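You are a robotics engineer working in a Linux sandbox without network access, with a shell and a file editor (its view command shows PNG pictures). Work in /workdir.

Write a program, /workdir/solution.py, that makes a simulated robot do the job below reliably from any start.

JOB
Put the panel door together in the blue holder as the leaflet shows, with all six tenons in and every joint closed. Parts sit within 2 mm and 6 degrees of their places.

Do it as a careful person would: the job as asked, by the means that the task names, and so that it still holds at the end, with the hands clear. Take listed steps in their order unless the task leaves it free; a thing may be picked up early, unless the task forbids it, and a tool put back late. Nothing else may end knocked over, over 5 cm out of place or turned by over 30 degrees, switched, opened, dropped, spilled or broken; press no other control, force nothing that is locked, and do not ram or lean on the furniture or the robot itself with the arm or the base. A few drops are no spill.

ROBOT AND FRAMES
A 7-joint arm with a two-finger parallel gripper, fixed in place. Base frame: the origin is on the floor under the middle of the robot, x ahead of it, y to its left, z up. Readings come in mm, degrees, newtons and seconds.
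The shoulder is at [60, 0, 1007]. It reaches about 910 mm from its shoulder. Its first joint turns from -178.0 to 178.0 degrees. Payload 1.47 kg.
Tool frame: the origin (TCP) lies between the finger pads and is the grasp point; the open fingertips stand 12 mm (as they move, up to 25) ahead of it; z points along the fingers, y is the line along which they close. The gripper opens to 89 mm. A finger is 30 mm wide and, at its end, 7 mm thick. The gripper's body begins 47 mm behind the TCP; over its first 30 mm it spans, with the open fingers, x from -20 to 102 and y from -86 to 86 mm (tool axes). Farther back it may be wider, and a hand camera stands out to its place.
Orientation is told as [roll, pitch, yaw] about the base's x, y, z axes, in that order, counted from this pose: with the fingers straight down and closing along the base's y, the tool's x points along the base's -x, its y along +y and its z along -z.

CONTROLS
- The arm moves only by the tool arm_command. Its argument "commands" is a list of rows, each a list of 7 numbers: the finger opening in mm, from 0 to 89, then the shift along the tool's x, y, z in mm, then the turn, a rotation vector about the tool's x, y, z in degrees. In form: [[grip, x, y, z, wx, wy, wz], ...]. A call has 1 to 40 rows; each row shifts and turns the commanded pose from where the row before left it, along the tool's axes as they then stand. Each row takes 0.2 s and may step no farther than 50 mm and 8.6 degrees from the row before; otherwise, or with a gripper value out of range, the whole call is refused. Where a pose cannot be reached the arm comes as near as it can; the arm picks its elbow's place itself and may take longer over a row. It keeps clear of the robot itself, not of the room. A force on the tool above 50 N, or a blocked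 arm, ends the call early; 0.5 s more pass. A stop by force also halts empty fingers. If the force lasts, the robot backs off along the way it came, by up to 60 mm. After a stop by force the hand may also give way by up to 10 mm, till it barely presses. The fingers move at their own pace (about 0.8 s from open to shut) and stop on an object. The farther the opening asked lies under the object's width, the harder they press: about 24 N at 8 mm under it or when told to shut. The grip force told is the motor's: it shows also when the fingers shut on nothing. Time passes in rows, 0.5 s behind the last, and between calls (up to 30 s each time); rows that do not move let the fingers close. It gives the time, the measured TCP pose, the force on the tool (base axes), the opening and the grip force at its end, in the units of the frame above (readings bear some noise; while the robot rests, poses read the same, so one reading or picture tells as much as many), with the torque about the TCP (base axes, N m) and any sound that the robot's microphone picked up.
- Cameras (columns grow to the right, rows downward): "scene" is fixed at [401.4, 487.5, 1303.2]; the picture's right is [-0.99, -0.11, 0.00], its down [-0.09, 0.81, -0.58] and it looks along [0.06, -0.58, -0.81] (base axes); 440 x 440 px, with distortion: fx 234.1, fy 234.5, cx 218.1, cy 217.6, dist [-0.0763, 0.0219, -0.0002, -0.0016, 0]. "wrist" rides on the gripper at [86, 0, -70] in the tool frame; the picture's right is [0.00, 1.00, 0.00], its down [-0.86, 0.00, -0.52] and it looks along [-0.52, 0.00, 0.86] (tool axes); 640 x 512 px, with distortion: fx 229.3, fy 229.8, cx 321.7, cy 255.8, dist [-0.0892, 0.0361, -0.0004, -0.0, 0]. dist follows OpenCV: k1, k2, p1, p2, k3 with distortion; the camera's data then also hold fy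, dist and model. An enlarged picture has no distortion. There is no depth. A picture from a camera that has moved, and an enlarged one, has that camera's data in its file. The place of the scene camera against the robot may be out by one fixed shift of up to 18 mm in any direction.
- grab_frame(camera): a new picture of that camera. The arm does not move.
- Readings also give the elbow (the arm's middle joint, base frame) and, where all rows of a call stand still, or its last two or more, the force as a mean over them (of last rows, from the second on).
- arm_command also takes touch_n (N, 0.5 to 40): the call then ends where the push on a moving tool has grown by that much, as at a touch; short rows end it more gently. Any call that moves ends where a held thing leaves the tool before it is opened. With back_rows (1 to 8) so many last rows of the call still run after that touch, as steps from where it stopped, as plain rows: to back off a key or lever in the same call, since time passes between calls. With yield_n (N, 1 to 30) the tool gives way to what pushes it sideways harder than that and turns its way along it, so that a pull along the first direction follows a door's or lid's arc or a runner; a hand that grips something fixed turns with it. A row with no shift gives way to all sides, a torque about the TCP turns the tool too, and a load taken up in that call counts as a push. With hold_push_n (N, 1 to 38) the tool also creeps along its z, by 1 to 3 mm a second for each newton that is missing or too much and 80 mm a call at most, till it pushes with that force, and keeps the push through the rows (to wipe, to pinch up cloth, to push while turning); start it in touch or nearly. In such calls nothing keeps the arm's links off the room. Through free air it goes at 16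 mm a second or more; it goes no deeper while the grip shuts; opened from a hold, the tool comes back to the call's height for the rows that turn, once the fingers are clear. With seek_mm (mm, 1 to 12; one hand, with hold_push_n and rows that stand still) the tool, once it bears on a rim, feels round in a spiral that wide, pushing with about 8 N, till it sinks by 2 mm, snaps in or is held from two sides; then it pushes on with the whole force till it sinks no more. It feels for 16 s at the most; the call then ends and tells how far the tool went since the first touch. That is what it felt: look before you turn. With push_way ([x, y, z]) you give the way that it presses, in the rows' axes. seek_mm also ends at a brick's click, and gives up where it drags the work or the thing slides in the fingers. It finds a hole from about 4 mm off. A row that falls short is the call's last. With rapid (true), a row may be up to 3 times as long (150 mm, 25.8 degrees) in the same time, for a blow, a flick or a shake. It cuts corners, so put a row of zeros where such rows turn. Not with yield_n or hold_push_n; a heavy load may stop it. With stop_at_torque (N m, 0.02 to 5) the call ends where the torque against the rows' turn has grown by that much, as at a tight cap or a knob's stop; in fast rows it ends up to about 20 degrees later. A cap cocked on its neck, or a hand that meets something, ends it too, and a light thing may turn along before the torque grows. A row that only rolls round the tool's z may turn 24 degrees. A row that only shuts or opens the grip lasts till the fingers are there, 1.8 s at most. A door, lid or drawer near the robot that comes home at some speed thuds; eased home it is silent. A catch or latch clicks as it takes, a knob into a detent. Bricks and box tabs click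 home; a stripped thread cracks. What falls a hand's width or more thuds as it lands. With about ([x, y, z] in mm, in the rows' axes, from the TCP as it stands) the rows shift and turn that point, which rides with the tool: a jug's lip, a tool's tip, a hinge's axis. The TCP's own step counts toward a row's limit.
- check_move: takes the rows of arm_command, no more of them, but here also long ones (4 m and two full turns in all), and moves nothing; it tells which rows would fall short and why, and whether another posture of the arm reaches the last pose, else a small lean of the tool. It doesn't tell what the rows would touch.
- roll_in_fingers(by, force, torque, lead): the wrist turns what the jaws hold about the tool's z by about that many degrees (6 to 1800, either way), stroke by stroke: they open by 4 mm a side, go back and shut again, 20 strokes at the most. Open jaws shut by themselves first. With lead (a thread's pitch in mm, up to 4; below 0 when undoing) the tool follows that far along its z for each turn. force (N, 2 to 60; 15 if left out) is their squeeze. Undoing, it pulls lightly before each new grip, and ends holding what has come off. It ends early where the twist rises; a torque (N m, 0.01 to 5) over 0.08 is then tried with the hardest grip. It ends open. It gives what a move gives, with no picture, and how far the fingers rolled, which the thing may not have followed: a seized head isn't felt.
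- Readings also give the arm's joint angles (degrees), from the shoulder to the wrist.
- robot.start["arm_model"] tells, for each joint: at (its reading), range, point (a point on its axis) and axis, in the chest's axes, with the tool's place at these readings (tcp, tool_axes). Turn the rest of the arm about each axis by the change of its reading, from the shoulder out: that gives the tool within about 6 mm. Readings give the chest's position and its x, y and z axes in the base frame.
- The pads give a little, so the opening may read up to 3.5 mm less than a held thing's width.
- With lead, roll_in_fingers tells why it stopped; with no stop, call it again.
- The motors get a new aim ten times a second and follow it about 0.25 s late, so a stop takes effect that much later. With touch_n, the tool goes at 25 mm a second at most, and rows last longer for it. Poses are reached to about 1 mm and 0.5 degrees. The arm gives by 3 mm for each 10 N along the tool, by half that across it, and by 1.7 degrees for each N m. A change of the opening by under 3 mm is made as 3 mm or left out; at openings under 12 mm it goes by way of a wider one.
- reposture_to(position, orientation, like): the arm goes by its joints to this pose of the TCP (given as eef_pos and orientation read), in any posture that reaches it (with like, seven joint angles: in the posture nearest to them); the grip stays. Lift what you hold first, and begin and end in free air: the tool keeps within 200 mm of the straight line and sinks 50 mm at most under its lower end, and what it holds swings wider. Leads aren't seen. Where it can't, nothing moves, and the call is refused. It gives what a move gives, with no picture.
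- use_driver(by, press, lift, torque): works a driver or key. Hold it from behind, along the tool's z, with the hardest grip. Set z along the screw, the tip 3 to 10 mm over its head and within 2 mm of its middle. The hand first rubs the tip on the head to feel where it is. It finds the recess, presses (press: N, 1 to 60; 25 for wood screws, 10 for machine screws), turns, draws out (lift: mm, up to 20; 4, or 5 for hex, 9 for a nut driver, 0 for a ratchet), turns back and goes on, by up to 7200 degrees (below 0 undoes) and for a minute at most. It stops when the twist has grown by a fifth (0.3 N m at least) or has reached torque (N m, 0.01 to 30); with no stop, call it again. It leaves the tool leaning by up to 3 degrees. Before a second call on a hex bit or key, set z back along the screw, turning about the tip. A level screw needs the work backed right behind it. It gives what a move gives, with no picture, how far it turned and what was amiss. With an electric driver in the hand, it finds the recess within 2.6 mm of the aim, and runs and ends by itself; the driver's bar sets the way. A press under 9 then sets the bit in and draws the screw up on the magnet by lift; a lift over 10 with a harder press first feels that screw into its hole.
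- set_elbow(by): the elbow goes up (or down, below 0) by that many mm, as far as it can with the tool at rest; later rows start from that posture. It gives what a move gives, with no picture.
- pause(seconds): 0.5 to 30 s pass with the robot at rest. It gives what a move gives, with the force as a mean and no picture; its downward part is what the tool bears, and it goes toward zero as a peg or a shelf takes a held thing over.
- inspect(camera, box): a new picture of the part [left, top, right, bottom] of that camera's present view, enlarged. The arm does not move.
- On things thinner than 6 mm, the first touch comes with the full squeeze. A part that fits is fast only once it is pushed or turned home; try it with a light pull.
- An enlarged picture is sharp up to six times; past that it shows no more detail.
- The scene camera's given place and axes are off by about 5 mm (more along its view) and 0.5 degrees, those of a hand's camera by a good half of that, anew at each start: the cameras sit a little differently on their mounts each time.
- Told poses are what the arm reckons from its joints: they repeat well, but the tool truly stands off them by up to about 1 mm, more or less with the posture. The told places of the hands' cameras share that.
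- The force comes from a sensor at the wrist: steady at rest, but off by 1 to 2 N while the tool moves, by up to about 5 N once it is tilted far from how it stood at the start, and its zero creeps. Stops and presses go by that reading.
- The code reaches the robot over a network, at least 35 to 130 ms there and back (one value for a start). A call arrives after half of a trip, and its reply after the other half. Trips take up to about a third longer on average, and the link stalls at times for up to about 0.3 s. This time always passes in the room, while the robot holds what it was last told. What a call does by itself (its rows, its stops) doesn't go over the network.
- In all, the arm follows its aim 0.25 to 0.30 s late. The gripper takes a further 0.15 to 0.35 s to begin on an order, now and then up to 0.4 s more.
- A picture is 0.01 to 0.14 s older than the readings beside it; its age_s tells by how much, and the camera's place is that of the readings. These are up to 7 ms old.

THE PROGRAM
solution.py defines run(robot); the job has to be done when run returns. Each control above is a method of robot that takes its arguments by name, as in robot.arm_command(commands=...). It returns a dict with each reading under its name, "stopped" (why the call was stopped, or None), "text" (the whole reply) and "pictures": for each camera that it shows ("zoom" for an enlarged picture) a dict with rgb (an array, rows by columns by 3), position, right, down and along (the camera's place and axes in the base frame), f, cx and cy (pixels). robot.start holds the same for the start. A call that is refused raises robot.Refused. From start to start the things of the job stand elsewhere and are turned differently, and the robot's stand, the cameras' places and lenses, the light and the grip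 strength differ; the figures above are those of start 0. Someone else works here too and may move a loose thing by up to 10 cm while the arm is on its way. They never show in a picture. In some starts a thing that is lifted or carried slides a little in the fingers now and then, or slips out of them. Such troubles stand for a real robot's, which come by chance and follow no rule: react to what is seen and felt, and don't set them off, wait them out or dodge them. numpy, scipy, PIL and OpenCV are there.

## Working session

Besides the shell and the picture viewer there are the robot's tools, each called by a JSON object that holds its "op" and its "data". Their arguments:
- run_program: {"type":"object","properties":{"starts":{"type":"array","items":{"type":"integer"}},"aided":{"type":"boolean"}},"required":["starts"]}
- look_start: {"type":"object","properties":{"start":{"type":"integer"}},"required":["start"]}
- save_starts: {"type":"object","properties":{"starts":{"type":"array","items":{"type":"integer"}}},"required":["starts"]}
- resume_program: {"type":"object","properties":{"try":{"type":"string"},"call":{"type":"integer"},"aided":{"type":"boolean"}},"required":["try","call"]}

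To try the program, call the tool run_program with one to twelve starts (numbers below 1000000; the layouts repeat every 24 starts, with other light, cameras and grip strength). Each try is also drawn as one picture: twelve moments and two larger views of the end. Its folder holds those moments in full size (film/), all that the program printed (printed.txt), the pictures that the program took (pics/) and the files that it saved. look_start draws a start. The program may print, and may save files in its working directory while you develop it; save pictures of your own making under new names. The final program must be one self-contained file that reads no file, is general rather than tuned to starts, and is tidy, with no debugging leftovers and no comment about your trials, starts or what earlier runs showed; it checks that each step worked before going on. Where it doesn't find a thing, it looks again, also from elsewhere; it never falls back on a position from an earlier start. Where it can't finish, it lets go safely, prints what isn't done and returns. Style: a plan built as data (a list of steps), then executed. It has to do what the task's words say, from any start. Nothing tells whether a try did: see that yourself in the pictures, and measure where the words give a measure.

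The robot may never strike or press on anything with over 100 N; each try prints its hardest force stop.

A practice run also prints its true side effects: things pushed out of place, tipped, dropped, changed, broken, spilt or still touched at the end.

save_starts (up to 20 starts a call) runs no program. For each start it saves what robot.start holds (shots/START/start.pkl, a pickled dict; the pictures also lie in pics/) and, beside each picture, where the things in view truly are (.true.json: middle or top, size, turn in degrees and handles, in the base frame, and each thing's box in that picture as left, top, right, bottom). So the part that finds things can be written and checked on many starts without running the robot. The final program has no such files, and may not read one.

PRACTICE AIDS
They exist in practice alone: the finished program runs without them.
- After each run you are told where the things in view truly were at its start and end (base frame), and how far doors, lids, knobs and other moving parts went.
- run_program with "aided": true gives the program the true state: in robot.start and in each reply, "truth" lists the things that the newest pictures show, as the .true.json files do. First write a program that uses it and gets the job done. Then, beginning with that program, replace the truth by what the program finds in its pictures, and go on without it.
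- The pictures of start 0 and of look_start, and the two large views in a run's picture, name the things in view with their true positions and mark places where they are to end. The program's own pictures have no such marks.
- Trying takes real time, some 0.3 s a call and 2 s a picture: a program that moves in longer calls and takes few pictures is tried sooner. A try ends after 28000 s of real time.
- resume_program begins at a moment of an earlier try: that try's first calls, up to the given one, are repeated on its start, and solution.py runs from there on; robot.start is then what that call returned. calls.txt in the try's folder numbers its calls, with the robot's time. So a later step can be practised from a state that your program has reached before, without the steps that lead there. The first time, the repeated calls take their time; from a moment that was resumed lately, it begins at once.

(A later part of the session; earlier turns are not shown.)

```bash
cd /workdir; ls; ls dev; wc -l dev/p*.py
```

```text
__pycache__
dev
dev_bak_014
pics
runs
shots
solution.py
start0
summ.py
summ.txt
base0.py
build.sh
col.py
debug.py
e1.py
e2.py
e3.py
ed.py
hand_overlay.py
kin0.py
lg.sh
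m1.py
mont.py
mounts.pkl
mounts2.pkl
off.py
ov.py
p1_geom.py
p2_arm.py
p3_shapes.py
p4_vision.py
p5_find.py
p6_plan.py
p7_look.py
p8_job.py
st.py
t1.py
t2.py
t3.py
t4.py
t5.py
t6.py
t7.py
t8.py
truth.py
v1.py
v2.py
v3.py
v4.py
v5.py
v6.py
x1.py
  152 dev/p1_geom.py
  210 dev/p2_arm.py
  129 dev/p3_shapes.py
  192 dev/p4_vision.py
  179 dev/p5_find.py
  159 dev/p6_plan.py
  334 dev/p7_look.py
  321 dev/p8_job.py
 1676 total
```

```bash
cd /workdir/dev; cat p1*.py p2*.py p3*.py
```

```text
"""Assembles a frame-and-panel door in its holder, in the order of the leaflet.

Every part is found with the wrist camera by fitting its edges, and is measured
again in the fingers before it is joined. Lengths are in mm, angles in degrees,
and poses are 4x4 matrices. In a part's own frame x runs along the door, y
through it and z upwards.
"""
import itertools
from collections import Counter
from dataclasses import dataclass
from functools import cache, cached_property

import cv2
import numpy as np
from scipy import ndimage
from scipy.spatial.transform import Rotation


class Setback(Exception):
    """A step did not work out; it may be tried again."""


# ---------------------------------------------------------------- geometry

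X, Y, Z = np.eye(3)
CORNERS = np.array(list(itertools.product((-1, 1), repeat=3)), float)


def frame(axes=None, origin=(0, 0, 0)):
    pose = np.eye(4)
    if axes is not None:
        pose[:3, :3] = axes
    pose[:3, 3] = origin
    return pose


def shift(*offset):
    return frame(None, np.ravel(offset))


def spin(rotation_vector):
    return frame(cv2.Rodrigues(np.radians(np.array(rotation_vector, float)))[0])


def nudge(change):
    """The pose for three shifts followed by a rotation vector."""
    return shift(change[:3]) @ spin(change[3:6])


def inverse(pose):
    return frame(pose[:3, :3].T, -pose[:3, :3].T @ pose[:3, 3])


def difference(first, second):
    """The nudge, in the first pose's axes, that leads to the second."""
    step = inverse(first) @ second
    return np.r_[step[:3, 3], Rotation.from_matrix(step[:3, :3]).as_rotvec(degrees=True)]


def distance(first, second):
    """How far two poses lie apart, in mm and in degrees."""
    step = difference(first, second)
    return np.linalg.norm(step[:3]), np.linalg.norm(step[3:])


def carry(pose, points):
    return np.asarray(points, float) @ pose[:3, :3].T + pose[:3, 3]


def unit(vectors):
    return vectors / np.maximum(np.linalg.norm(vectors, axis=-1, keepdims=True), 1e-9)


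def wrap(angle):
    return (angle + 180) % 360 - 180


def heading(vectors):
    return np.degrees(np.arctan2(vectors[..., 1], vectors[..., 0]))


def angle_between(first, second):
    return np.degrees(np.arccos(np.clip(unit(first) @ unit(second), -1, 1)))


def slab_passage(start, rays, half):
    """How far along each ray it enters and leaves a box that lies round the origin."""
    near, far = (-half - start) / (rays + 1e-9), (half - start) / (rays + 1e-9)
    return np.minimum(near, far).max(-1), np.maximum(near, far).min(-1)


class Boxes:
    """A solid made of boxes."""

    def __init__(self, poses=(), halves=()):
        self.poses = np.reshape(poses, (-1, 4, 4))
        self.halves = np.reshape(halves, (-1, 3))

    @classmethod
    def spanning(cls, *spans):
        """Boxes from spans (x0, x1, y0, y1, z0, z1)."""
        spans = np.array(spans, float).reshape(-1, 3, 2)
        return cls([shift(middle) for middle in spans.mean(2)], np.ptp(spans, axis=2) / 2)

    def __add__(self, other):
        return Boxes(np.concatenate([self.poses, other.poses]),
                     np.concatenate([self.halves, other.halves]))

    def at(self, *poses):
        return Boxes(np.concatenate([pose @ self.poses for pose in poses]),
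                     np.tile(self.halves, (len(poses), 1)))

    def grown(self, margin):
        return Boxes(self.poses, np.maximum(self.halves + margin, 0.01))

    def corners(self):
        local = CORNERS * self.halves[:, None]
        return (local @ self.poses[:, :3, :3].transpose(0, 2, 1)
                + self.poses[:, None, :3, 3]).reshape(-1, 3)

    def clearance(self, other, enough=40.0):
        """A lower bound of the gap to other boxes; negative where they overlap."""
        apart = other.poses[None, :, :3, 3] - self.poses[:, None, :3, 3]
        own, their = ((np.abs(b.poses[:, :3, :3]) @ b.halves[..., None])[..., 0]
                      for b in (self, other))
        i, j = np.nonzero((np.abs(apart) - own[:, None] - their[None]).max(2) < enough)
        if not len(i):
            return enough
        a = self.poses[i, :3, :3].transpose(0, 2, 1)
        b = other.poses[j, :3, :3].transpose(0, 2, 1)
        axes = np.concatenate([a, b, unit(np.cross(a[:, :, None], b[:, None])).reshape(-1, 9, 3)], 1)
        reach = (np.abs(axes @ a.transpose(0, 2, 1)) @ self.halves[i, :, None]
                 + np.abs(axes @ b.transpose(0, 2, 1)) @ other.halves[j, :, None])
        gaps = (np.abs(axes @ apart[i, j, :, None]) - reach)[..., 0]
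        gaps[np.linalg.norm(axes, axis=2) < 0.5] = -np.inf
        return min(enough, gaps.max(1).min())

    def contain(self, points):
        inside = np.zeros(len(points), bool)
        for pose, half in zip(self.poses, self.halves):
            inside |= (np.abs(carry(inverse(pose), points)) <= half).all(1)
        return inside

    def hide(self, points, eye):
        """Which points cannot be seen from the eye."""
        hidden = np.zeros(len(points), bool)
        for pose, half in zip(self.poses, self.halves):
            enter, leave = slab_passage(carry(inverse(pose), eye), (points - eye) @ pose[:3, :3], half)
            hidden |= (enter < leave) & (enter < 1) & (leave > 0)
        return hidden


# ---------------------------------------------------------------- arm and hand

TOOL_DOWN = frame(np.diag([-1.0, 1.0, -1.0]))
WIDE_OPEN = 89.0
CAMERA_PLACE = np.array([86.0, 0.0, -70.0])
HAND_BODY = Boxes.spanning(
    (-20, 20, -50, 50, -77, -47), (-36, 36, -50, 50, -150, -77), (-64, -30, -16, 16, -125, -80),
    (-46, 46, -46, 46, -290, -150))
HAND_CAMERA = Boxes.spanning((72, 106, -15, 15, -100, -64), (30, 85, -7, 7, -135, -85))


def fingertip(opening):
    """How far the fingertips stand ahead of the TCP; they swing on 55 mm links."""
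    return np.sqrt(55.0 ** 2 - (opening / 2 - 8.9) ** 2) - 29.8


def finger_boxes(opening):
    pad, tip = opening / 2, fingertip(opening)
    finger = [(15, pad, pad + 7, tip - 12, tip), (15, pad, pad + 12, tip - 37, tip - 12),
              (16, pad, pad + 26, tip - 60, tip - 37), (14, 20, max(pad + 42, 68), -100, tip - 52)]
    return Boxes.spanning(*[(-x, x, side * y0, side * y1, z0, z1)
                            for x, y0, y1, z0, z1 in finger for side in (1, -1)])


def hand_boxes(opening):
    return finger_boxes(opening) + HAND_BODY + HAND_CAMERA


def tool_pose(place, yaw, lean=(0, 0)):
    """The tool turned about the vertical, then leant by a horizontal rotation vector."""
    return shift(place) @ spin([*lean, 0]) @ spin(Z * yaw) @ TOOL_DOWN


def yaw_of(tools):
    return np.degrees(np.arctan2(-tools[..., 1, 0] - tools[..., 0, 1], tools[..., 1, 1] - tools[..., 0, 0]))


def lean_of(tools):
    return np.degrees(np.arccos(np.clip(-tools[..., 2, 2], -1, 1)))


def straight(start, end, step=40.0, turn=7.5):
    """Evenly spaced poses after the start, up to the end."""
    change = difference(start, end)
    count = int(max(np.linalg.norm(change[:3]) / step, np.linalg.norm(change[3:]) / turn)) + 1
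    return [start @ nudge(change * (i + 1) / count) for i in range(count)]


def nearest_on(path, pose):
    """The pose on the path that is nearest to a given one, or that one if it lies well off the path."""
    fine = [path[0]] + [stop for pair in zip(path, path[1:]) for stop in straight(*pair, 0.5, 0.2)]
    best = min(fine, key=lambda stop: np.abs((stop - pose) * (200, 200, 200, 1)).sum())
    return best if np.all(np.less(distance(best, pose), (4, 1.5))) else pose


class Kinematics:
    """What the arm can reach, from the model that the robot tells."""

    def __init__(self, start):
        model = start["arm_model"]
        chest = frame(np.transpose(start["chest axes"]), start["chest position"])
        self.rest = np.array(model["at"])
        self.limits = np.array(model["range"])
        self.points = carry(chest, model["point"])
        self.axes = unit(np.array(model["axis"]) @ chest[:3, :3].T)
        self.tool = chest @ frame(np.transpose(model["tool_axes"]), model["tcp"])
        self.shoulder, elbow, wrist = self.points[[1, 3, 5]]
        self.span = np.linalg.norm(elbow - self.shoulder) + np.linalg.norm(wrist - elbow)
        wrist = carry(inverse(self.tool), wrist)
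        self.wrist_back, self.wrist_aside = -wrist[2], np.linalg.norm(wrist[:2])

    def bearing(self, places):
        return heading(places[..., :2] - self.shoulder[:2])

    def twist(self, tools):
        """The tool's yaw, counted from where its camera faces away from the robot."""
        return wrap(yaw_of(tools) - self.bearing(tools[..., :3, 3]) - 180)

    def wrist(self, tools):
        along = tools[..., :3, 2]
        hub = tools[..., :3, 3] - along * self.wrist_back
        inward = self.shoulder - hub
        return hub + unit(inward - along * (inward * along).sum(-1, keepdims=True)) * self.wrist_aside

    def spare_reach(self, tools):
        length = np.linalg.norm(self.wrist(tools) - self.shoulder, axis=-1)
        return np.minimum(self.span - length, length - 170)

    def forearm(self, pose):
        """A box around the wrist and the near half of the forearm."""
        wrist = self.wrist(pose)
        along = unit(self.shoulder + Z * 100 - wrist)
        across = unit(np.cross(Z, along))
        axes = np.c_[along, across, np.cross(along, across)]
        return Boxes(frame(axes, wrist + along * 70), (120, 70, 52))

    def forward(self, joints):
        chain, points, axes = np.eye(4), [], []
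        for point, axis, angle in zip(self.points, self.axes, joints - self.rest):
            points.append(carry(chain, point))
            axes.append(chain[:3, :3] @ axis)
            chain = chain @ shift(point) @ spin(axis * angle) @ shift(-point)
        return chain @ self.tool, np.array(points), np.array(axes)

    def elbow_up(self, pose):
        """Joint angles that reach the pose with the elbow on top."""
        joints = np.array([self.bearing(pose[:3, 3]), 20, 0, 90, 0, 70, -self.twist(pose)], float)
        for _ in range(60):
            tool, points, axes = self.forward(joints)
            error = difference(tool, pose).reshape(2, 3) @ tool[:3, :3].T
            error = np.r_[np.degrees(error[0] / 300), error[1]]
            jacobian = np.r_[np.cross(axes, tool[:3, 3] - points).T / 300, axes.T]
            solver = jacobian.T @ np.linalg.inv(jacobian @ jacobian.T + 1e-4 * np.eye(6))
            upright = np.eye(7)[2] * -0.3 * joints[2]
            step = solver @ error + (np.eye(7) - solver @ jacobian) @ upright
            joints = np.clip(joints + step / max(1, np.abs(step).max() / 20), *self.limits.T)
        return joints

    def sweep(self, start, end):
        """Poses that lead round the robot, turning the way that the wrist allows."""
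        def coordinates(pose):
            place = pose[:3, 3]
            lean = unit(np.cross(-Z, pose[:3, 2])) * lean_of(pose)
            return np.r_[np.linalg.norm(place[:2] - self.shoulder[:2]), self.bearing(place), place[2],
                         self.twist(pose), lean[:2]]

        def pose_at(radius, bearing, height, twist, *lean):
            place = self.shoulder * (1, 1, 0) + carry(spin(Z * bearing), (radius, 0, height))
            return tool_pose(place, twist + bearing + 180, lean)

        first = coordinates(start)
        change = coordinates(end) - first
        length = np.linalg.norm([change[0], np.radians(change[1]) * first[0], change[2]])
        turn = np.linalg.norm([change[1] + change[3], *change[4:]])
        count = int(max(length / 35, turn / 7)) + 1
        return [pose_at(*first + change * (i + 1) / count) for i in range(count - 1)] + [end]


class Arm:
    """The robot's controls, in base-frame poses."""

    def __init__(self, robot):
        self.robot = robot
        self.kinematics = Kinematics(robot.start)
        self.note(robot.start)
        self.aim = self.tool
        self.opening = min(self.gap, WIDE_OPEN)

    def note(self, reply):
        turn = Rotation.from_euler("xyz", reply["orientation"], degrees=True)
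        self.tool = frame(turn.as_matrix(), reply["eef_pos"]) @ TOOL_DOWN
        self.force, self.torque = np.array(reply["force"]), np.array(reply["ft_torque"])
        self.gap = reply["finger_gap"]
        self.joints = np.array(reply["joint angles"])
        self.elbow = np.array(reply["elbow"])
        self.stopped = reply["stopped"]

    def follow(self, poses, **options):
        """Moves through the poses; returns False if the robot ended the move early."""
        path = [self.aim]
        for pose in poses:
            path += straight(path[-1], pose, 48, 8.4)
        for first in range(0, len(path) - 1, 40):
            leg = path[first:first + 41]
            rows = [[float(self.opening), *difference(a, b).tolist()] for a, b in zip(leg, leg[1:])]
            self.note(self.robot.arm_command(commands=rows, **options))
            self.aim = leg[-1]
            if self.stopped or distance(self.aim, self.tool)[0] > 12:
                self.aim = nearest_on(leg, self.tool)
                return False
        return True

    def move(self, pose, step=40.0, **options):
        return self.follow(straight(self.aim, pose, step), **options)

    def resync(self):
        """In free air the tool stands at its aim, so the reckoning may be corrected."""
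        error = difference(self.aim, self.tool)
        far_off = np.linalg.norm(error[:3]) > 2 or np.linalg.norm(error[3:]) > 0.8
        self.aim = self.aim @ nudge(error * (1.0 if far_off else 0.3))

    def settle_at(self, pose, points):
        """Goes to a pose, and tries again while the joints' coarse steps leave these points aside."""
        for _ in range(4):
            self.follow(straight(self.aim, pose) + [pose])
            aside = carry(self.tool @ inverse(pose), points) - points
            if np.linalg.norm(aside[:, :2], axis=1).max() < 0.6:
                break
            self.resync()

    def keep_elbow_up(self):
        kinematics = self.kinematics
        sag = kinematics.forward(kinematics.elbow_up(self.aim))[1][3, 2] - self.elbow[2]
        if sag > 40:
            self.note(self.robot.set_elbow(by=float(sag)))

    def set_fingers(self, opening):
        self.opening = float(np.clip(opening, 0, WIDE_OPEN))
        self.follow([self.aim] * 2)

    def rest(self):
        self.note(self.robot.pause(seconds=0.5))

    def reposture(self, pose):
        angles = Rotation.from_matrix((pose @ TOOL_DOWN)[:3, :3]).as_euler("xyz", degrees=True)
        self.note(self.robot.reposture_to(position=pose[:3, 3].tolist(), orientation=angles.tolist(),
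                                          like=self.kinematics.elbow_up(pose).tolist()))
        self.aim = pose if distance(pose, self.tool)[0] < 3 else self.tool


# ---------------------------------------------------------------- the kit

def ring(*corners):
    return list(zip(corners, corners[1:] + corners[:1]))


def oblong(x0, x1, y0, y1):
    return [(x0, y0), (x1, y0), (x1, y1), (x0, y1)]


def rim(outline, z):
    return ring(*[(x, y, z) for x, y in outline])


def prism(outline, z0, z1):
    """The edges of an upright prism."""
    return rim(outline, z0) + rim(outline, z1) + [((x, y, z0), (x, y, z1)) for x, y in outline]


def blocks(spans):
    return [edge for span in spans for edge in prism(oblong(*span[:4]), *span[4:])]


def centred(*halves):
    return [(-x, x, -y, y, -z, z) for x, y, z in halves]


class Shape:
    """A thing's edges and solid, its colour, and the half turns that leave it the same."""

    def __init__(self, name, edges, solid, colour=None, half_turns=()):
        self.name, self.colour = name, colour
        self.edges = np.array(edges, float)
        self.solid = solid if isinstance(solid, Boxes) else Boxes.spanning(*solid)
        self.half = np.abs(self.edges).max((0, 1))
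        self.hull = Boxes(np.eye(4), self.half)
        self.symmetries = [np.eye(4)] + [spin(axis * 180) for axis in half_turns]

    def only(self, edges, solid=None):
        return Shape(self.name, edges, solid or self.solid, self.colour)


RESTING = [np.eye(4), spin(Y * 90), spin(X * 90)]
JOINT_SPACING = 150.0
BOARD_TOP, TABLE_TOP = -10.0, -19.0
STILE_SLOTS = [edge for x0, x1, y in [(-160.2, -139.8, 4.2), (-137.7, -12.3, 3.5), (-10.2, 10.2, 4.2),
                                      (12.3, 137.7, 3.5), (139.8, 160.2, 4.2)]
               for edge in rim(oblong(x0, x1, -y, y), 20)]
RAIL_GROOVE = [edge for y in (-3.5, 3.5)
               for edge in ring((12.3, y, -62.5), (20, y, -62.5), (20, y, 62.5), (12.3, y, 62.5))[:3]]


def rail_shape(name, both_grooved):
    grooved = [(20, -10), (20, -3.5), (12.3, -3.5), (12.3, 3.5), (20, 3.5), (20, 10)]
    other = grooved if both_grooved else [(20, -10), (20, 10)]
    mortise = oblong(-10.2, 10.2, -4.2, 4.2)
    edges = prism(grooved + [(-x, -y) for x, y in other], -62.5, 62.5) + rim(mortise, 62.5) + rim(mortise, -62.5)
    spans = [(-20, 20, 3.5, 10, -62.5, 62.5), (-20, 20, -10, -3.5, -62.5, 62.5),
             (-12.3 if both_grooved else -20, 12.3, -10, 10, -62.5, 62.5)]
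    return Shape(name, edges, spans, "brown", [X, Y, Z] if both_grooved else [X])


def tenon_shape():
    def octagon(x, y, cut):
        half = [(x, cut - y), (x, y - cut), (x - cut, y), (cut - x, y)]
        return half + [(-a, -b) for a, b in half]

    tip = octagon(8.8, 2.8, 1.3)
    edges = prism(octagon(10, 4, 2), -16, 16) + rim(tip, 18) + rim(tip, -18)
    spans = centred((10, 2, 16), (9, 3, 16), (8, 4, 16), (8.8, 1.5, 18), (7.5, 2.8, 18))
    return Shape("tenon", edges, spans, "pale", [X, Y, Z])


def panel_shape():
    tip = oblong(-59.8, 59.8, -1.8, 1.8)
    edges = prism(oblong(-61, 61, -3, 3), -67, 67) + rim(tip, 69) + rim(tip, -69)
    return Shape("panel", edges, centred((61, 3, 67), (59.8, 1.8, 69)), "pale", [X, Y, Z])


def holder_shape():
    spans = [(-185, 185, -40, 40, BOARD_TOP, 0)]
    for end in (1, -1):
        spans += [(end * 170.7, end * 180.5, -18, 18, 0, 14)]
        spans += [(end * 90, end * 150, side * 10.7, side * 18.5, 0, 17.5) for side in (1, -1)]
    return Shape("holder", blocks(spans), spans, "blue")


def leaflet_shape():
    """Its origin lies on the table, under the middle of the sheet's lower edge."""
    print_marks = [edge for span in [(8.5, 192, 25, 64.5), (16, 184.3, 40, 49.5), (-210, 210, 0, 300)]
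                   for edge in rim(oblong(*span), 0)]
    solid = Boxes.spanning((-210, 210, 0, 300, -4, 0)).at(LEAFLET_FACE) + Boxes.spanning((-210, 210, 1, 193, 0, 4))
    return Shape("leaflet", carry(LEAFLET_FACE, print_marks), solid)


# The parts board and its racks are told in the holder's frame.
BOARD_SPAN = (-390, 390, -225, 105, TABLE_TOP, BOARD_TOP)
RACK_SPANS = [(-332, -268, -86, 86, BOARD_TOP, 10), (-357, -213, -201, -114, BOARD_TOP, 2),
              (250, 270, -150, 4, BOARD_TOP, 12), (330, 350, -150, 4, BOARD_TOP, 12)]
TENON_SOCKETS = [shift(x, y, 8) for y in (-130, -185) for x in (-235, -285, -335)]
PANEL_SLOTS = [shift(300, y, 59) for y in (-23, -123)]
LEAFLET_FACE = shift(0, 0, 5.7) @ spin(X * 60)
LEAFLET_MARK = carry(LEAFLET_FACE, (100, 45, 0))

STILE = Shape("stile", blocks(centred((170, 10, 20))) + STILE_SLOTS, centred((170, 10, 20)), "brown", [Z])
END_RAIL = rail_shape("end rail", False)
MIDDLE_RAIL = rail_shape("middle rail", True)
TENON = tenon_shape()
PANEL = panel_shape()
HOLDER = holder_shape()
LEAFLET = leaflet_shape()
RACKS = Shape("racks", blocks(RACK_SPANS), RACK_SPANS, "pale")
BOARD = Shape("parts board", blocks([BOARD_SPAN]), [BOARD_SPAN])
FINGERS = Shape("open fingers", [
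    edge for side in (1, -1) for edge in np.array([
        ((15.65, 51.87, -6), (15.65, 51.87, 6)), ((15.49, 47.3, 10.35), (15.49, 50.7, 10.35)),
        ((-8, 44.4, 10.49), (10, 44.4, 10.49)), ((-14.13, 44.4, -21), (-14.13, 44.4, 5))]) * (1, side, 1)], [])


def assembly(things):
    """One shape out of several, each given with its pose."""
    solid = sum((shape.solid.at(pose) for shape, pose in things), Boxes())
    edges = np.concatenate([carry(pose, shape.edges) for shape, pose in things])
    return Shape("assembly", edges, solid)


FIXTURES = assembly([(shape, np.eye(4)) for shape in (HOLDER, RACKS, BOARD)])
```

```bash
cd /workdir/dev; cat p4*.py p5*.py
```

```text
# ---------------------------------------------------------------- pictures and edge fitting

class View:
    """One picture of the wrist camera, with the hand as it stood then."""

    def __init__(self, picture, tool, opening, camera):
        self.rgb = picture["rgb"]
        self.told = frame(np.c_[picture["right"], picture["down"], picture["along"]], picture["position"])
        self.focal = np.array([picture["f"], picture.get("fy", picture["f"])])
        self.centre = np.array([picture["cx"], picture["cy"]])
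        self.distortion = picture.get("dist", np.zeros(5))
        self.tool, self.camera = tool, camera
        self.hand = (finger_boxes(opening) + HAND_BODY).at(tool)

    @property
    def pose(self):
        return self.pose_with(np.eye(4))

    def pose_with(self, remount):
        return self.tool @ remount @ self.camera.mount @ inverse(self.tool) @ self.told

    @property
    def eye(self):
        return self.pose[:3, 3]

    def project(self, points, pose=None):
        """Pixels of base-frame points; those behind the camera land far outside."""
        local = carry(inverse(self.pose if pose is None else pose), points)
        x, y = (local[..., i] / np.maximum(local[..., 2], 1e-3) for i in (0, 1))
        k1, k2, p1, p2, k3 = self.distortion
        r2 = np.minimum(x * x + y * y, 5.0)
        radial = 1 + r2 * (k1 + r2 * (k2 + r2 * k3))
        bent = np.stack([x * radial + 2 * p1 * x * y + p2 * (r2 + 2 * x * x),
                         y * radial + 2 * p2 * x * y + p1 * (r2 + 2 * y * y)], -1)
        return bent * self.focal + self.centre

    def rays(self, pixels):
        """Unit directions of pixels, in the camera's axes."""
        lens = np.array([[self.focal[0], 0, self.centre[0]], [0, self.focal[1], self.centre[1]], [0, 0, 1]])
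        flat = cv2.undistortPoints(np.array(pixels, float).reshape(-1, 1, 2), lens,
                                   np.array(self.distortion, float))[:, 0]
        return unit(np.c_[flat, np.ones(len(flat))])

    @cached_property
    def all_rays(self):
        pixels = np.indices(self.rgb.shape[:2])[::-1].transpose(1, 2, 0)
        return self.rays(pixels).reshape(self.rgb.shape).astype(np.float32)

    def on_plane(self, pixels, height):
        rays = self.rays(pixels) @ self.pose[:3, :3].T
        return self.eye + rays * (height - self.eye[2]) / np.minimum(rays[:, 2:], -1e-3)

    def grain(self, points):
        """How many pixels an edge at these points may be off, as the drawings are not exact."""
        return np.maximum(1, 0.22 * self.focal[0] / np.linalg.norm(points - self.eye, axis=-1))

    def within(self, pixels, margin=2):
        return ((pixels >= margin) & (pixels < np.array(self.rgb.shape[1::-1]) - 1 - margin)).all(-1)

    def sees(self, points, screens):
        seen = self.within(self.project(points))
        seen[seen] = ~(screens + self.hand).hide(points[seen], self.eye)
        return seen


def sample(image, pixels):
    """Interpolated values of an image at an array of pixels."""
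    flat = np.clip(pixels.reshape(-1, 2), -10, 5000).astype(np.float32)
    grid = np.resize(flat, ((len(flat) + 999) // 1000, 1000, 2))
    values = cv2.remap(image, grid, None, cv2.INTER_LINEAR, borderMode=cv2.BORDER_REPLICATE)
    return values.reshape(-1, *image.shape[2:])[:len(flat)].reshape(*pixels.shape[:-1], *image.shape[2:])


def edge_points(shape, pose, view, screens, count):
    """Points on the shape's visible edges: own-frame places, pixels and picture normals."""
    starts, spans = shape.edges[:, 0], shape.edges[:, 1] - shape.edges[:, 0]
    fine = np.linspace(0, 1, 25)[:, None, None]
    traced = view.project(carry(pose, starts + spans * fine))
    lengths = np.linalg.norm(np.diff(traced, axis=0), axis=2) * view.within(traced[1:]) * view.within(traced[:-1])
    # Short edges get more than their share of points, since they tell where the long ones end.
    shares = np.sqrt(lengths.sum(0)) * (lengths.sum(0) > 5)
    numbers = np.ceil(np.minimum(count * shares / max(shares.sum(), 1), lengths.sum(0) / 2.5)).astype(int)
    owner = np.repeat(np.arange(len(starts)), numbers)
    if not len(owner):
        return np.zeros((0, 3)), np.zeros((0, 2)), np.zeros((0, 2)), owner
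    part = np.concatenate([
        np.interp((np.arange(n) + 1) / (n + 1) * lengths[:, i].sum(),
                  np.r_[0, np.cumsum(lengths[:, i] + 1e-9)], fine.ravel())
        for i, n in enumerate(numbers)])
    local = starts[owner] + spans[owner] * part[:, None]
    seen = view.sees(carry(pose, local), screens + shape.solid.grown(-0.05).at(pose))
    local, owner = local[seen], owner[seen]
    pixels = view.project(carry(pose, local))
    along = unit(view.project(carry(pose, local + unit(spans[owner]) * 0.1)) - pixels)
    return local, pixels, along[:, ::-1] * (1, -1), owner


def edge_candidates(view, pixels, normals, reach, keep=6):
    """Where the colour steps along each normal, in pixels, and how clearly (0 to 1)."""
    offsets = np.arange(-reach - 3, reach + 4)
    beside = np.arange(-3, 4)[:, None, None] * (normals[:, ::-1] * (1, -1))[:, None, None]
    grid = pixels[:, None, None] + offsets[:, None] * normals[:, None, None] + beside
    profile = sample(view.rgb.astype(np.float32), grid).mean(1)
    slope = np.linalg.norm(ndimage.gaussian_filter1d(profile, 0.9, axis=1, order=1), axis=2)
    before, here, after = slope[:, 2:-4], slope[:, 3:-3], slope[:, 4:-2]
    contrast = np.maximum(here - 0.9, 0) / (profile[:, 3:-3].mean(2) + 25)
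    clearness = contrast / (contrast + 0.025) * (here > before) * (here >= after)
    places = offsets[3:-3] + np.clip(0.5 * (after - before) / (2 * here - before - after + 1e-6), -0.5, 0.5)
    best = np.argsort(-clearness, axis=1)[:, :keep]
    return np.take_along_axis(places, best, 1), np.take_along_axis(clearness, best, 1)


@dataclass
class Fit:
    pose: np.ndarray
    support: float
    points: int
    mount: np.ndarray


def best_change(jacobian, places, clearness, spread, centre, search):
    """The change of parameters that lays the edge points on the edge candidates."""
    prior = np.diag(1 / spread ** 2) * len(jacobian) / 60

    def best_of(changes, blur):
        for width in np.geomspace(blur, 0.7, 10):
            misses = places - (changes @ jacobian.T)[..., None]
            weights = clearness * np.exp(-0.5 * (misses / width) ** 2)
            score = weights.max(2).mean(1)
            weights /= (weights.sum(2, keepdims=True) + 0.15) * width ** 2
            normal = (jacobian.T * weights.sum(2)[:, None]) @ jacobian + prior
            pull = (weights * places).sum(2) @ jacobian + prior @ centre
            changes = np.linalg.solve(normal, pull[..., None])[..., 0]
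        return changes[np.argmax(score - 0.002 * (((changes - centre) / spread) ** 2).sum(1))]

    if not search:
        return best_of(np.zeros((1, len(spread))), 1.5)
    blur = max(1.5, 0.2 * np.sqrt(((jacobian * spread) ** 2).sum(1).mean()))
    trials = np.random.default_rng(0).normal(size=(3000, len(spread))) * spread
    trials *= np.linspace(0, 1.3, len(trials))[:, None] ** 0.5
    some = slice(None, None, max(1, len(jacobian) // 200))
    reach = int(np.abs(places).max()) + 2
    steps = np.arange(-reach, reach + 1)[:, None]
    table = (clearness[some, None] * np.exp(-0.5 * ((steps - places[some, None]) / blur) ** 2)).max(2)
    index = np.clip(np.rint(trials @ jacobian[some].T).astype(int) + reach, 0, 2 * reach)
    scores = table[np.arange(len(table)), index].sum(1)
    change = best_of(trials[np.r_[0, np.argsort(-scores)[:15]]], blur)
    # Few edges tell some directions apart, so each direction is also searched by itself.
    ways = np.linalg.svd(jacobian * spread, full_matrices=False)[2][:5] * spread
    return best_of(change + (np.linspace(-3, 3, 15)[:, None, None] * ways).reshape(-1, len(spread)), 1.5)


def fit_edges(shape, pose, views, spread, screens=Boxes(), axes=None):
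    """Refines a pose until the shape's edges lie on those in the views.

    The spread tells how far off the pose may be, as a nudge in the given axes
    (else the shape's own). Six more numbers let the camera's mount vary too.
    """
    spread = np.array(spread, float)
    axes = pose if axes is None else axes
    grip = inverse(axes) @ pose
    change, support, total = np.zeros(len(spread)), 0.0, 0

    def unpack(values):
        return axes @ nudge(values) @ grip, nudge(values[6:]) if len(values) > 6 else np.eye(4)

    for stage in range(3):
        rows = []
        for view in views:
            placed, mount = unpack(change)
            local, _, normals, _ = edge_points(shape, placed, view, screens, 600)
            if len(local) < 4:
                continue
            pixels = [view.project(carry(moved, local), view.pose_with(mounted)) for moved, mounted
                      in map(unpack, change + np.r_[[0 * change], 0.01 * np.eye(len(change))])]
            jacobian = ((np.array(pixels[1:]) - pixels[0]) * normals).sum(2).T / 0.01
            grain = view.grain(carry(placed, local))[:, None]
            leaps = 3 * np.percentile(np.linalg.norm(jacobian * spread, axis=1), 90) if stage == 0 else 0
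            reach = int(min(max(leaps, 5 * grain.mean()), 90))
            places, clearness = edge_candidates(view, pixels[0], normals, reach, 10 if stage == 0 else 4)
            rows.append((jacobian / grain, places / grain, clearness))
        if not rows:
            return Fit(pose, 0.0, 0, np.eye(4))
        jacobian, places, clearness = (np.concatenate(column) for column in zip(*rows))
        step = best_change(jacobian, places, clearness, spread, -change, stage == 0)
        change = change + step
        near = np.abs(places - (jacobian @ step)[:, None]) < 1.2
        support, total = ((clearness * near).max(1) > 0.2).mean(), len(jacobian)
    placed, mount = unpack(change)
    return Fit(placed, support, total, mount)


# ---------------------------------------------------------------- finding things by their colour

def tints(view):
    """Logarithms of red and of blue, each against green."""
    logs = np.log(cv2.GaussianBlur(view.rgb.astype(np.float32), (0, 0), 0.9) + 3)
    return logs[..., [0, 2]] - logs[..., [1]]


def likeness(view, colour):
    """How well each pixel has the colour, from 0 to 1; the parts board is the reference."""
    def ramp(values, low, high):
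        return np.clip((values - low) / (high - low), 0, 1)

    red, blue = np.moveaxis(tints(view) - np.float32(view.camera.board_tint), 2, 0)
    warmth, purple = red - blue, red + 0.8 * blue
    if colour == "blue":
        return ramp(-warmth, 0.2, 0.4)
    if colour == "brown":
        return ramp(warmth, 0.18, 0.36) * ramp(purple, 0.11, 0.21)
    return ramp(warmth, 0.13, 0.27) * ramp(purple, 0.25, 0.15)


def depth_map(view, solid):
    """For each pixel, how far from the camera it meets the solid."""
    depth = np.full(view.rgb.shape[:2], 1e4, np.float32)
    wires = np.array(blocks(centred((1, 1, 1))), float)
    wires = np.linspace(wires[:, 0], wires[:, 1], 9).reshape(-1, 3)
    for pose, half in zip(solid.poses, solid.halves):
        points = carry(pose, wires * half)
        points = points[(points - view.eye) @ view.pose[:3, 2] > 5]
        if len(points):
            (left, top), (right, bottom) = np.clip(
                np.percentile(view.project(points), (0, 100), axis=0) + [[-2], [3]], 0, 4000).astype(int)
            window = depth[top:bottom, left:right]
            rays = view.all_rays[top:bottom, left:right] @ (view.pose[:3, :3].T @ pose[:3, :3])
            enter, leave = slab_passage(carry(inverse(pose), view.eye), rays, half)
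            window[:] = np.minimum(window, np.where((enter < leave) & (leave > 0), enter, 1e4))
    return depth


def blue_patches(view, height):
    """Middle, heading, length and width of each blue patch, as if it lay level at that height."""
    mask = cv2.morphologyEx((likeness(view, "blue") > 0.5).astype(np.uint8), cv2.MORPH_OPEN, np.ones((3, 3)))
    patches = []
    for contour in cv2.findContours(mask, cv2.RETR_EXTERNAL, cv2.CHAIN_APPROX_NONE)[0]:
        if cv2.contourArea(contour) > 250 and view.within(contour[:, 0], 1).all():
            middle, sides, angle = cv2.minAreaRect(view.on_plane(contour[:, 0], height)[:, :2].astype(np.float32))
            patches.append((np.r_[middle, height], angle + 90 * (sides[1] > sides[0]), max(sides), min(sides)))
    return patches


def find_holder(view):
    """The holder's pose from one wide view, or None. Its known length tells how far off it is."""
    fits = []
    for middle, yaw, length, width in blue_patches(view, view.eye[2] - 400):
        if 3.6 < length / max(width, 1) < 5.4:
            place = view.eye + (middle - view.eye) * 376 / length
            for half_turn in (0, 180):
                fit = Fit(shift(place) @ spin(Z * (yaw + half_turn)), 0, 0, None)
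                for spread in ((4, 4, 8, 0.4, 0.4, 1), (2, 2, 3, 0.4, 0.4, 0.4)):
                    fit = fit_edges(FIXTURES, fit.pose, [view], spread)
                fits.append(fit)
    best = max(fits, key=lambda fit: fit.support, default=None)
    if best is None or best.support < 0.6:
        return None
    return shift(best.pose[:3, 3]) @ spin(Z * heading(best.pose[:3, 0]))


def find_leaflet(views, holder):
    """The leaflet's pose from the blue figure on it, or None."""
    table = holder[2, 3] + TABLE_TOP
    for view in views:
        for middle, yaw, length, width in blue_patches(view, table + LEAFLET_MARK[2]):
            if 160 < length < 230 and width < 110:
                yaw += 180 * (abs(wrap(yaw - heading(holder[:3, 0]))) > 90)
                fit = Fit(shift(middle) @ spin(Z * yaw) @ shift(-LEAFLET_MARK), 0, 0, None)
                for spread in ((6, 6, 0.3, 0.1, 0.1, 3), (2, 2, 0.3, 0.1, 0.1, 0.5)):
                    fit = fit_edges(LEAFLET, fit.pose, views, spread)
                if fit.support > 0.6:
                    return fit.pose
    return None


def skin(shape):
    """Points spread over the shape's hull, each with the area vector that it stands for."""
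    counts = np.clip(np.rint(shape.half / shape.half.min() * 1.6), 3, 8).astype(int)
    inner = shape.half - np.minimum(0.25 * shape.half, 2.5)
    ticks = [np.linspace(-half, half, count) for count, half in zip(counts, inner)]
    points, areas = [], []
    for axis, side in itertools.product(range(3), (1, -1)):
        face = list(itertools.product(*ticks[:axis], [side * (shape.half[axis] - 0.5)], *ticks[axis + 1:]))
        points += face
        areas += [np.eye(3)[axis] * 2 * shape.half.prod() / shape.half[axis] / len(face)] * len(face)
    return np.array(points), np.array(areas)


class Evidence:
    """Where the views show a colour (+1) or lack it (-1), unless known things account for that."""

    def __init__(self, views, colour, known):
        self.views, self.maps = views, []
        self.solid = sum((shape.solid.at(pose) for shape, pose in known), Boxes())
        alike = sum((shape.solid.at(pose) for shape, pose in known if shape.colour == colour), Boxes())
        for view in views:
            values = 2 * likeness(view, colour) - 1
            values[(depth_map(view, alike.grown(2)) < 1e4) & (values > 0)] = 0
            values[[0, -1]] = values[:, [0, -1]] = 0
            self.maps.append(np.dstack([values, depth_map(view, self.solid.grown(1) + view.hand.grown(2))]))

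    def at(self, index, points):
        view = self.views[index]
        values, depth = np.moveaxis(sample(self.maps[index], view.project(points)), -1, 0)
        return values * (np.linalg.norm(points - view.eye, axis=-1) < depth + 4)

    def hull(self, points):
        """The points that have the colour in several views and lack it in none."""
        votes = np.zeros(len(points))
        for index in range(len(self.views)):
            here = self.at(index, points)
            points, votes = points[here > -0.5], (votes + here)[here > -0.5]
        points = points[votes > min(1.5, len(self.views) - 0.5)]
        return points[~self.solid.grown(2).contain(points)]

    def cover(self, shape, poses):
        """For each pose, the evidence under the shape's outlines, and the area that bears any."""
        points, areas = skin(shape)
        turns = poses[:, :3, :3].transpose(0, 2, 1)
        points, areas = points @ turns + poses[:, None, :3, 3], areas @ turns
        total, sight = np.zeros((2, len(poses)))
        for index, view in enumerate(self.views):
            weights = np.abs((areas * unit(points - view.eye)).sum(2))
            here = self.at(index, points)
            total += (weights * here).sum(1)
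            sight += (weights * (here != 0)).sum(1)
        return total, sight

    def fill(self, shape, pose):
        """How well the shape's outlines are filled, from -1 to 1; None if it is hardly in sight."""
        total, sight = self.cover(shape, pose[None])
        return total[0] / sight[0] if sight[0] > 2 * shape.half.prod() / np.median(shape.half) else None

    def search(self, shape, points, floor):
        """Poses in which the shape covers most of the colour: one for each way to rest, one leaning."""
        chance = np.random.default_rng(0)
        seeds = self.hull(points)
        levers = np.sqrt((shape.half ** 2).sum() - shape.half ** 2)
        found = []
        for resting in [*RESTING, None] if len(seeds) else ():
            poses = np.tile(np.eye(4), (1500, 1, 1))
            poses[:, :3, 3] = chance.choice(seeds, len(poses))
            if resting is None:
                poses[:, :3, :3], free = Rotation.random(len(poses), random_state=chance).as_matrix(), np.ones(3)
            else:
                poses[:, :3, :3] = Rotation.from_rotvec(Z * chance.uniform(0, np.pi, (len(poses), 1))).as_matrix()
                poses, free = poses @ resting, np.abs(resting[2, :3])
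            for step in np.geomspace(0.3 * np.median(shape.half) + 3, 0.5, 14):
                poses[:, 2, 3] = np.maximum(poses[:, 2, 3], floor + np.abs(poses[:, 2, :3]) @ shape.half)
                best = poses[np.argsort(-self.cover(shape, poses)[0])[:20]]
                sizes = chance.normal(size=(240, 6)) * step * (chance.random((240, 6)) < 0.6)
                steps = np.tile(np.eye(4), (240, 1, 1))
                steps[:, :3, 3] = sizes[:, :3] * np.sqrt(shape.half / np.median(shape.half))
                steps[:, :3, :3] = Rotation.from_rotvec(sizes[:, 3:] * free / levers).as_matrix()
                poses = np.r_[best, np.tile(best, (12, 1, 1)) @ steps]
            found.append(best[0])
        return found


def edge_votes(shape, edges, pose, views, screens):
    """How many points of these edges of the shape are in sight, and how many of them show."""
    seen = shown = 0
    for view in views:
        _, pixels, normals, _ = edge_points(shape.only(edges), pose, view, screens, 100)
        if len(pixels):
            places, clearness = edge_candidates(view, pixels, normals, 5, 4)
            seen += len(pixels)
            shown += ((clearness * (np.abs(places) < 1.5)).max(1) > 0.35).sum()
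    return seen, shown
```

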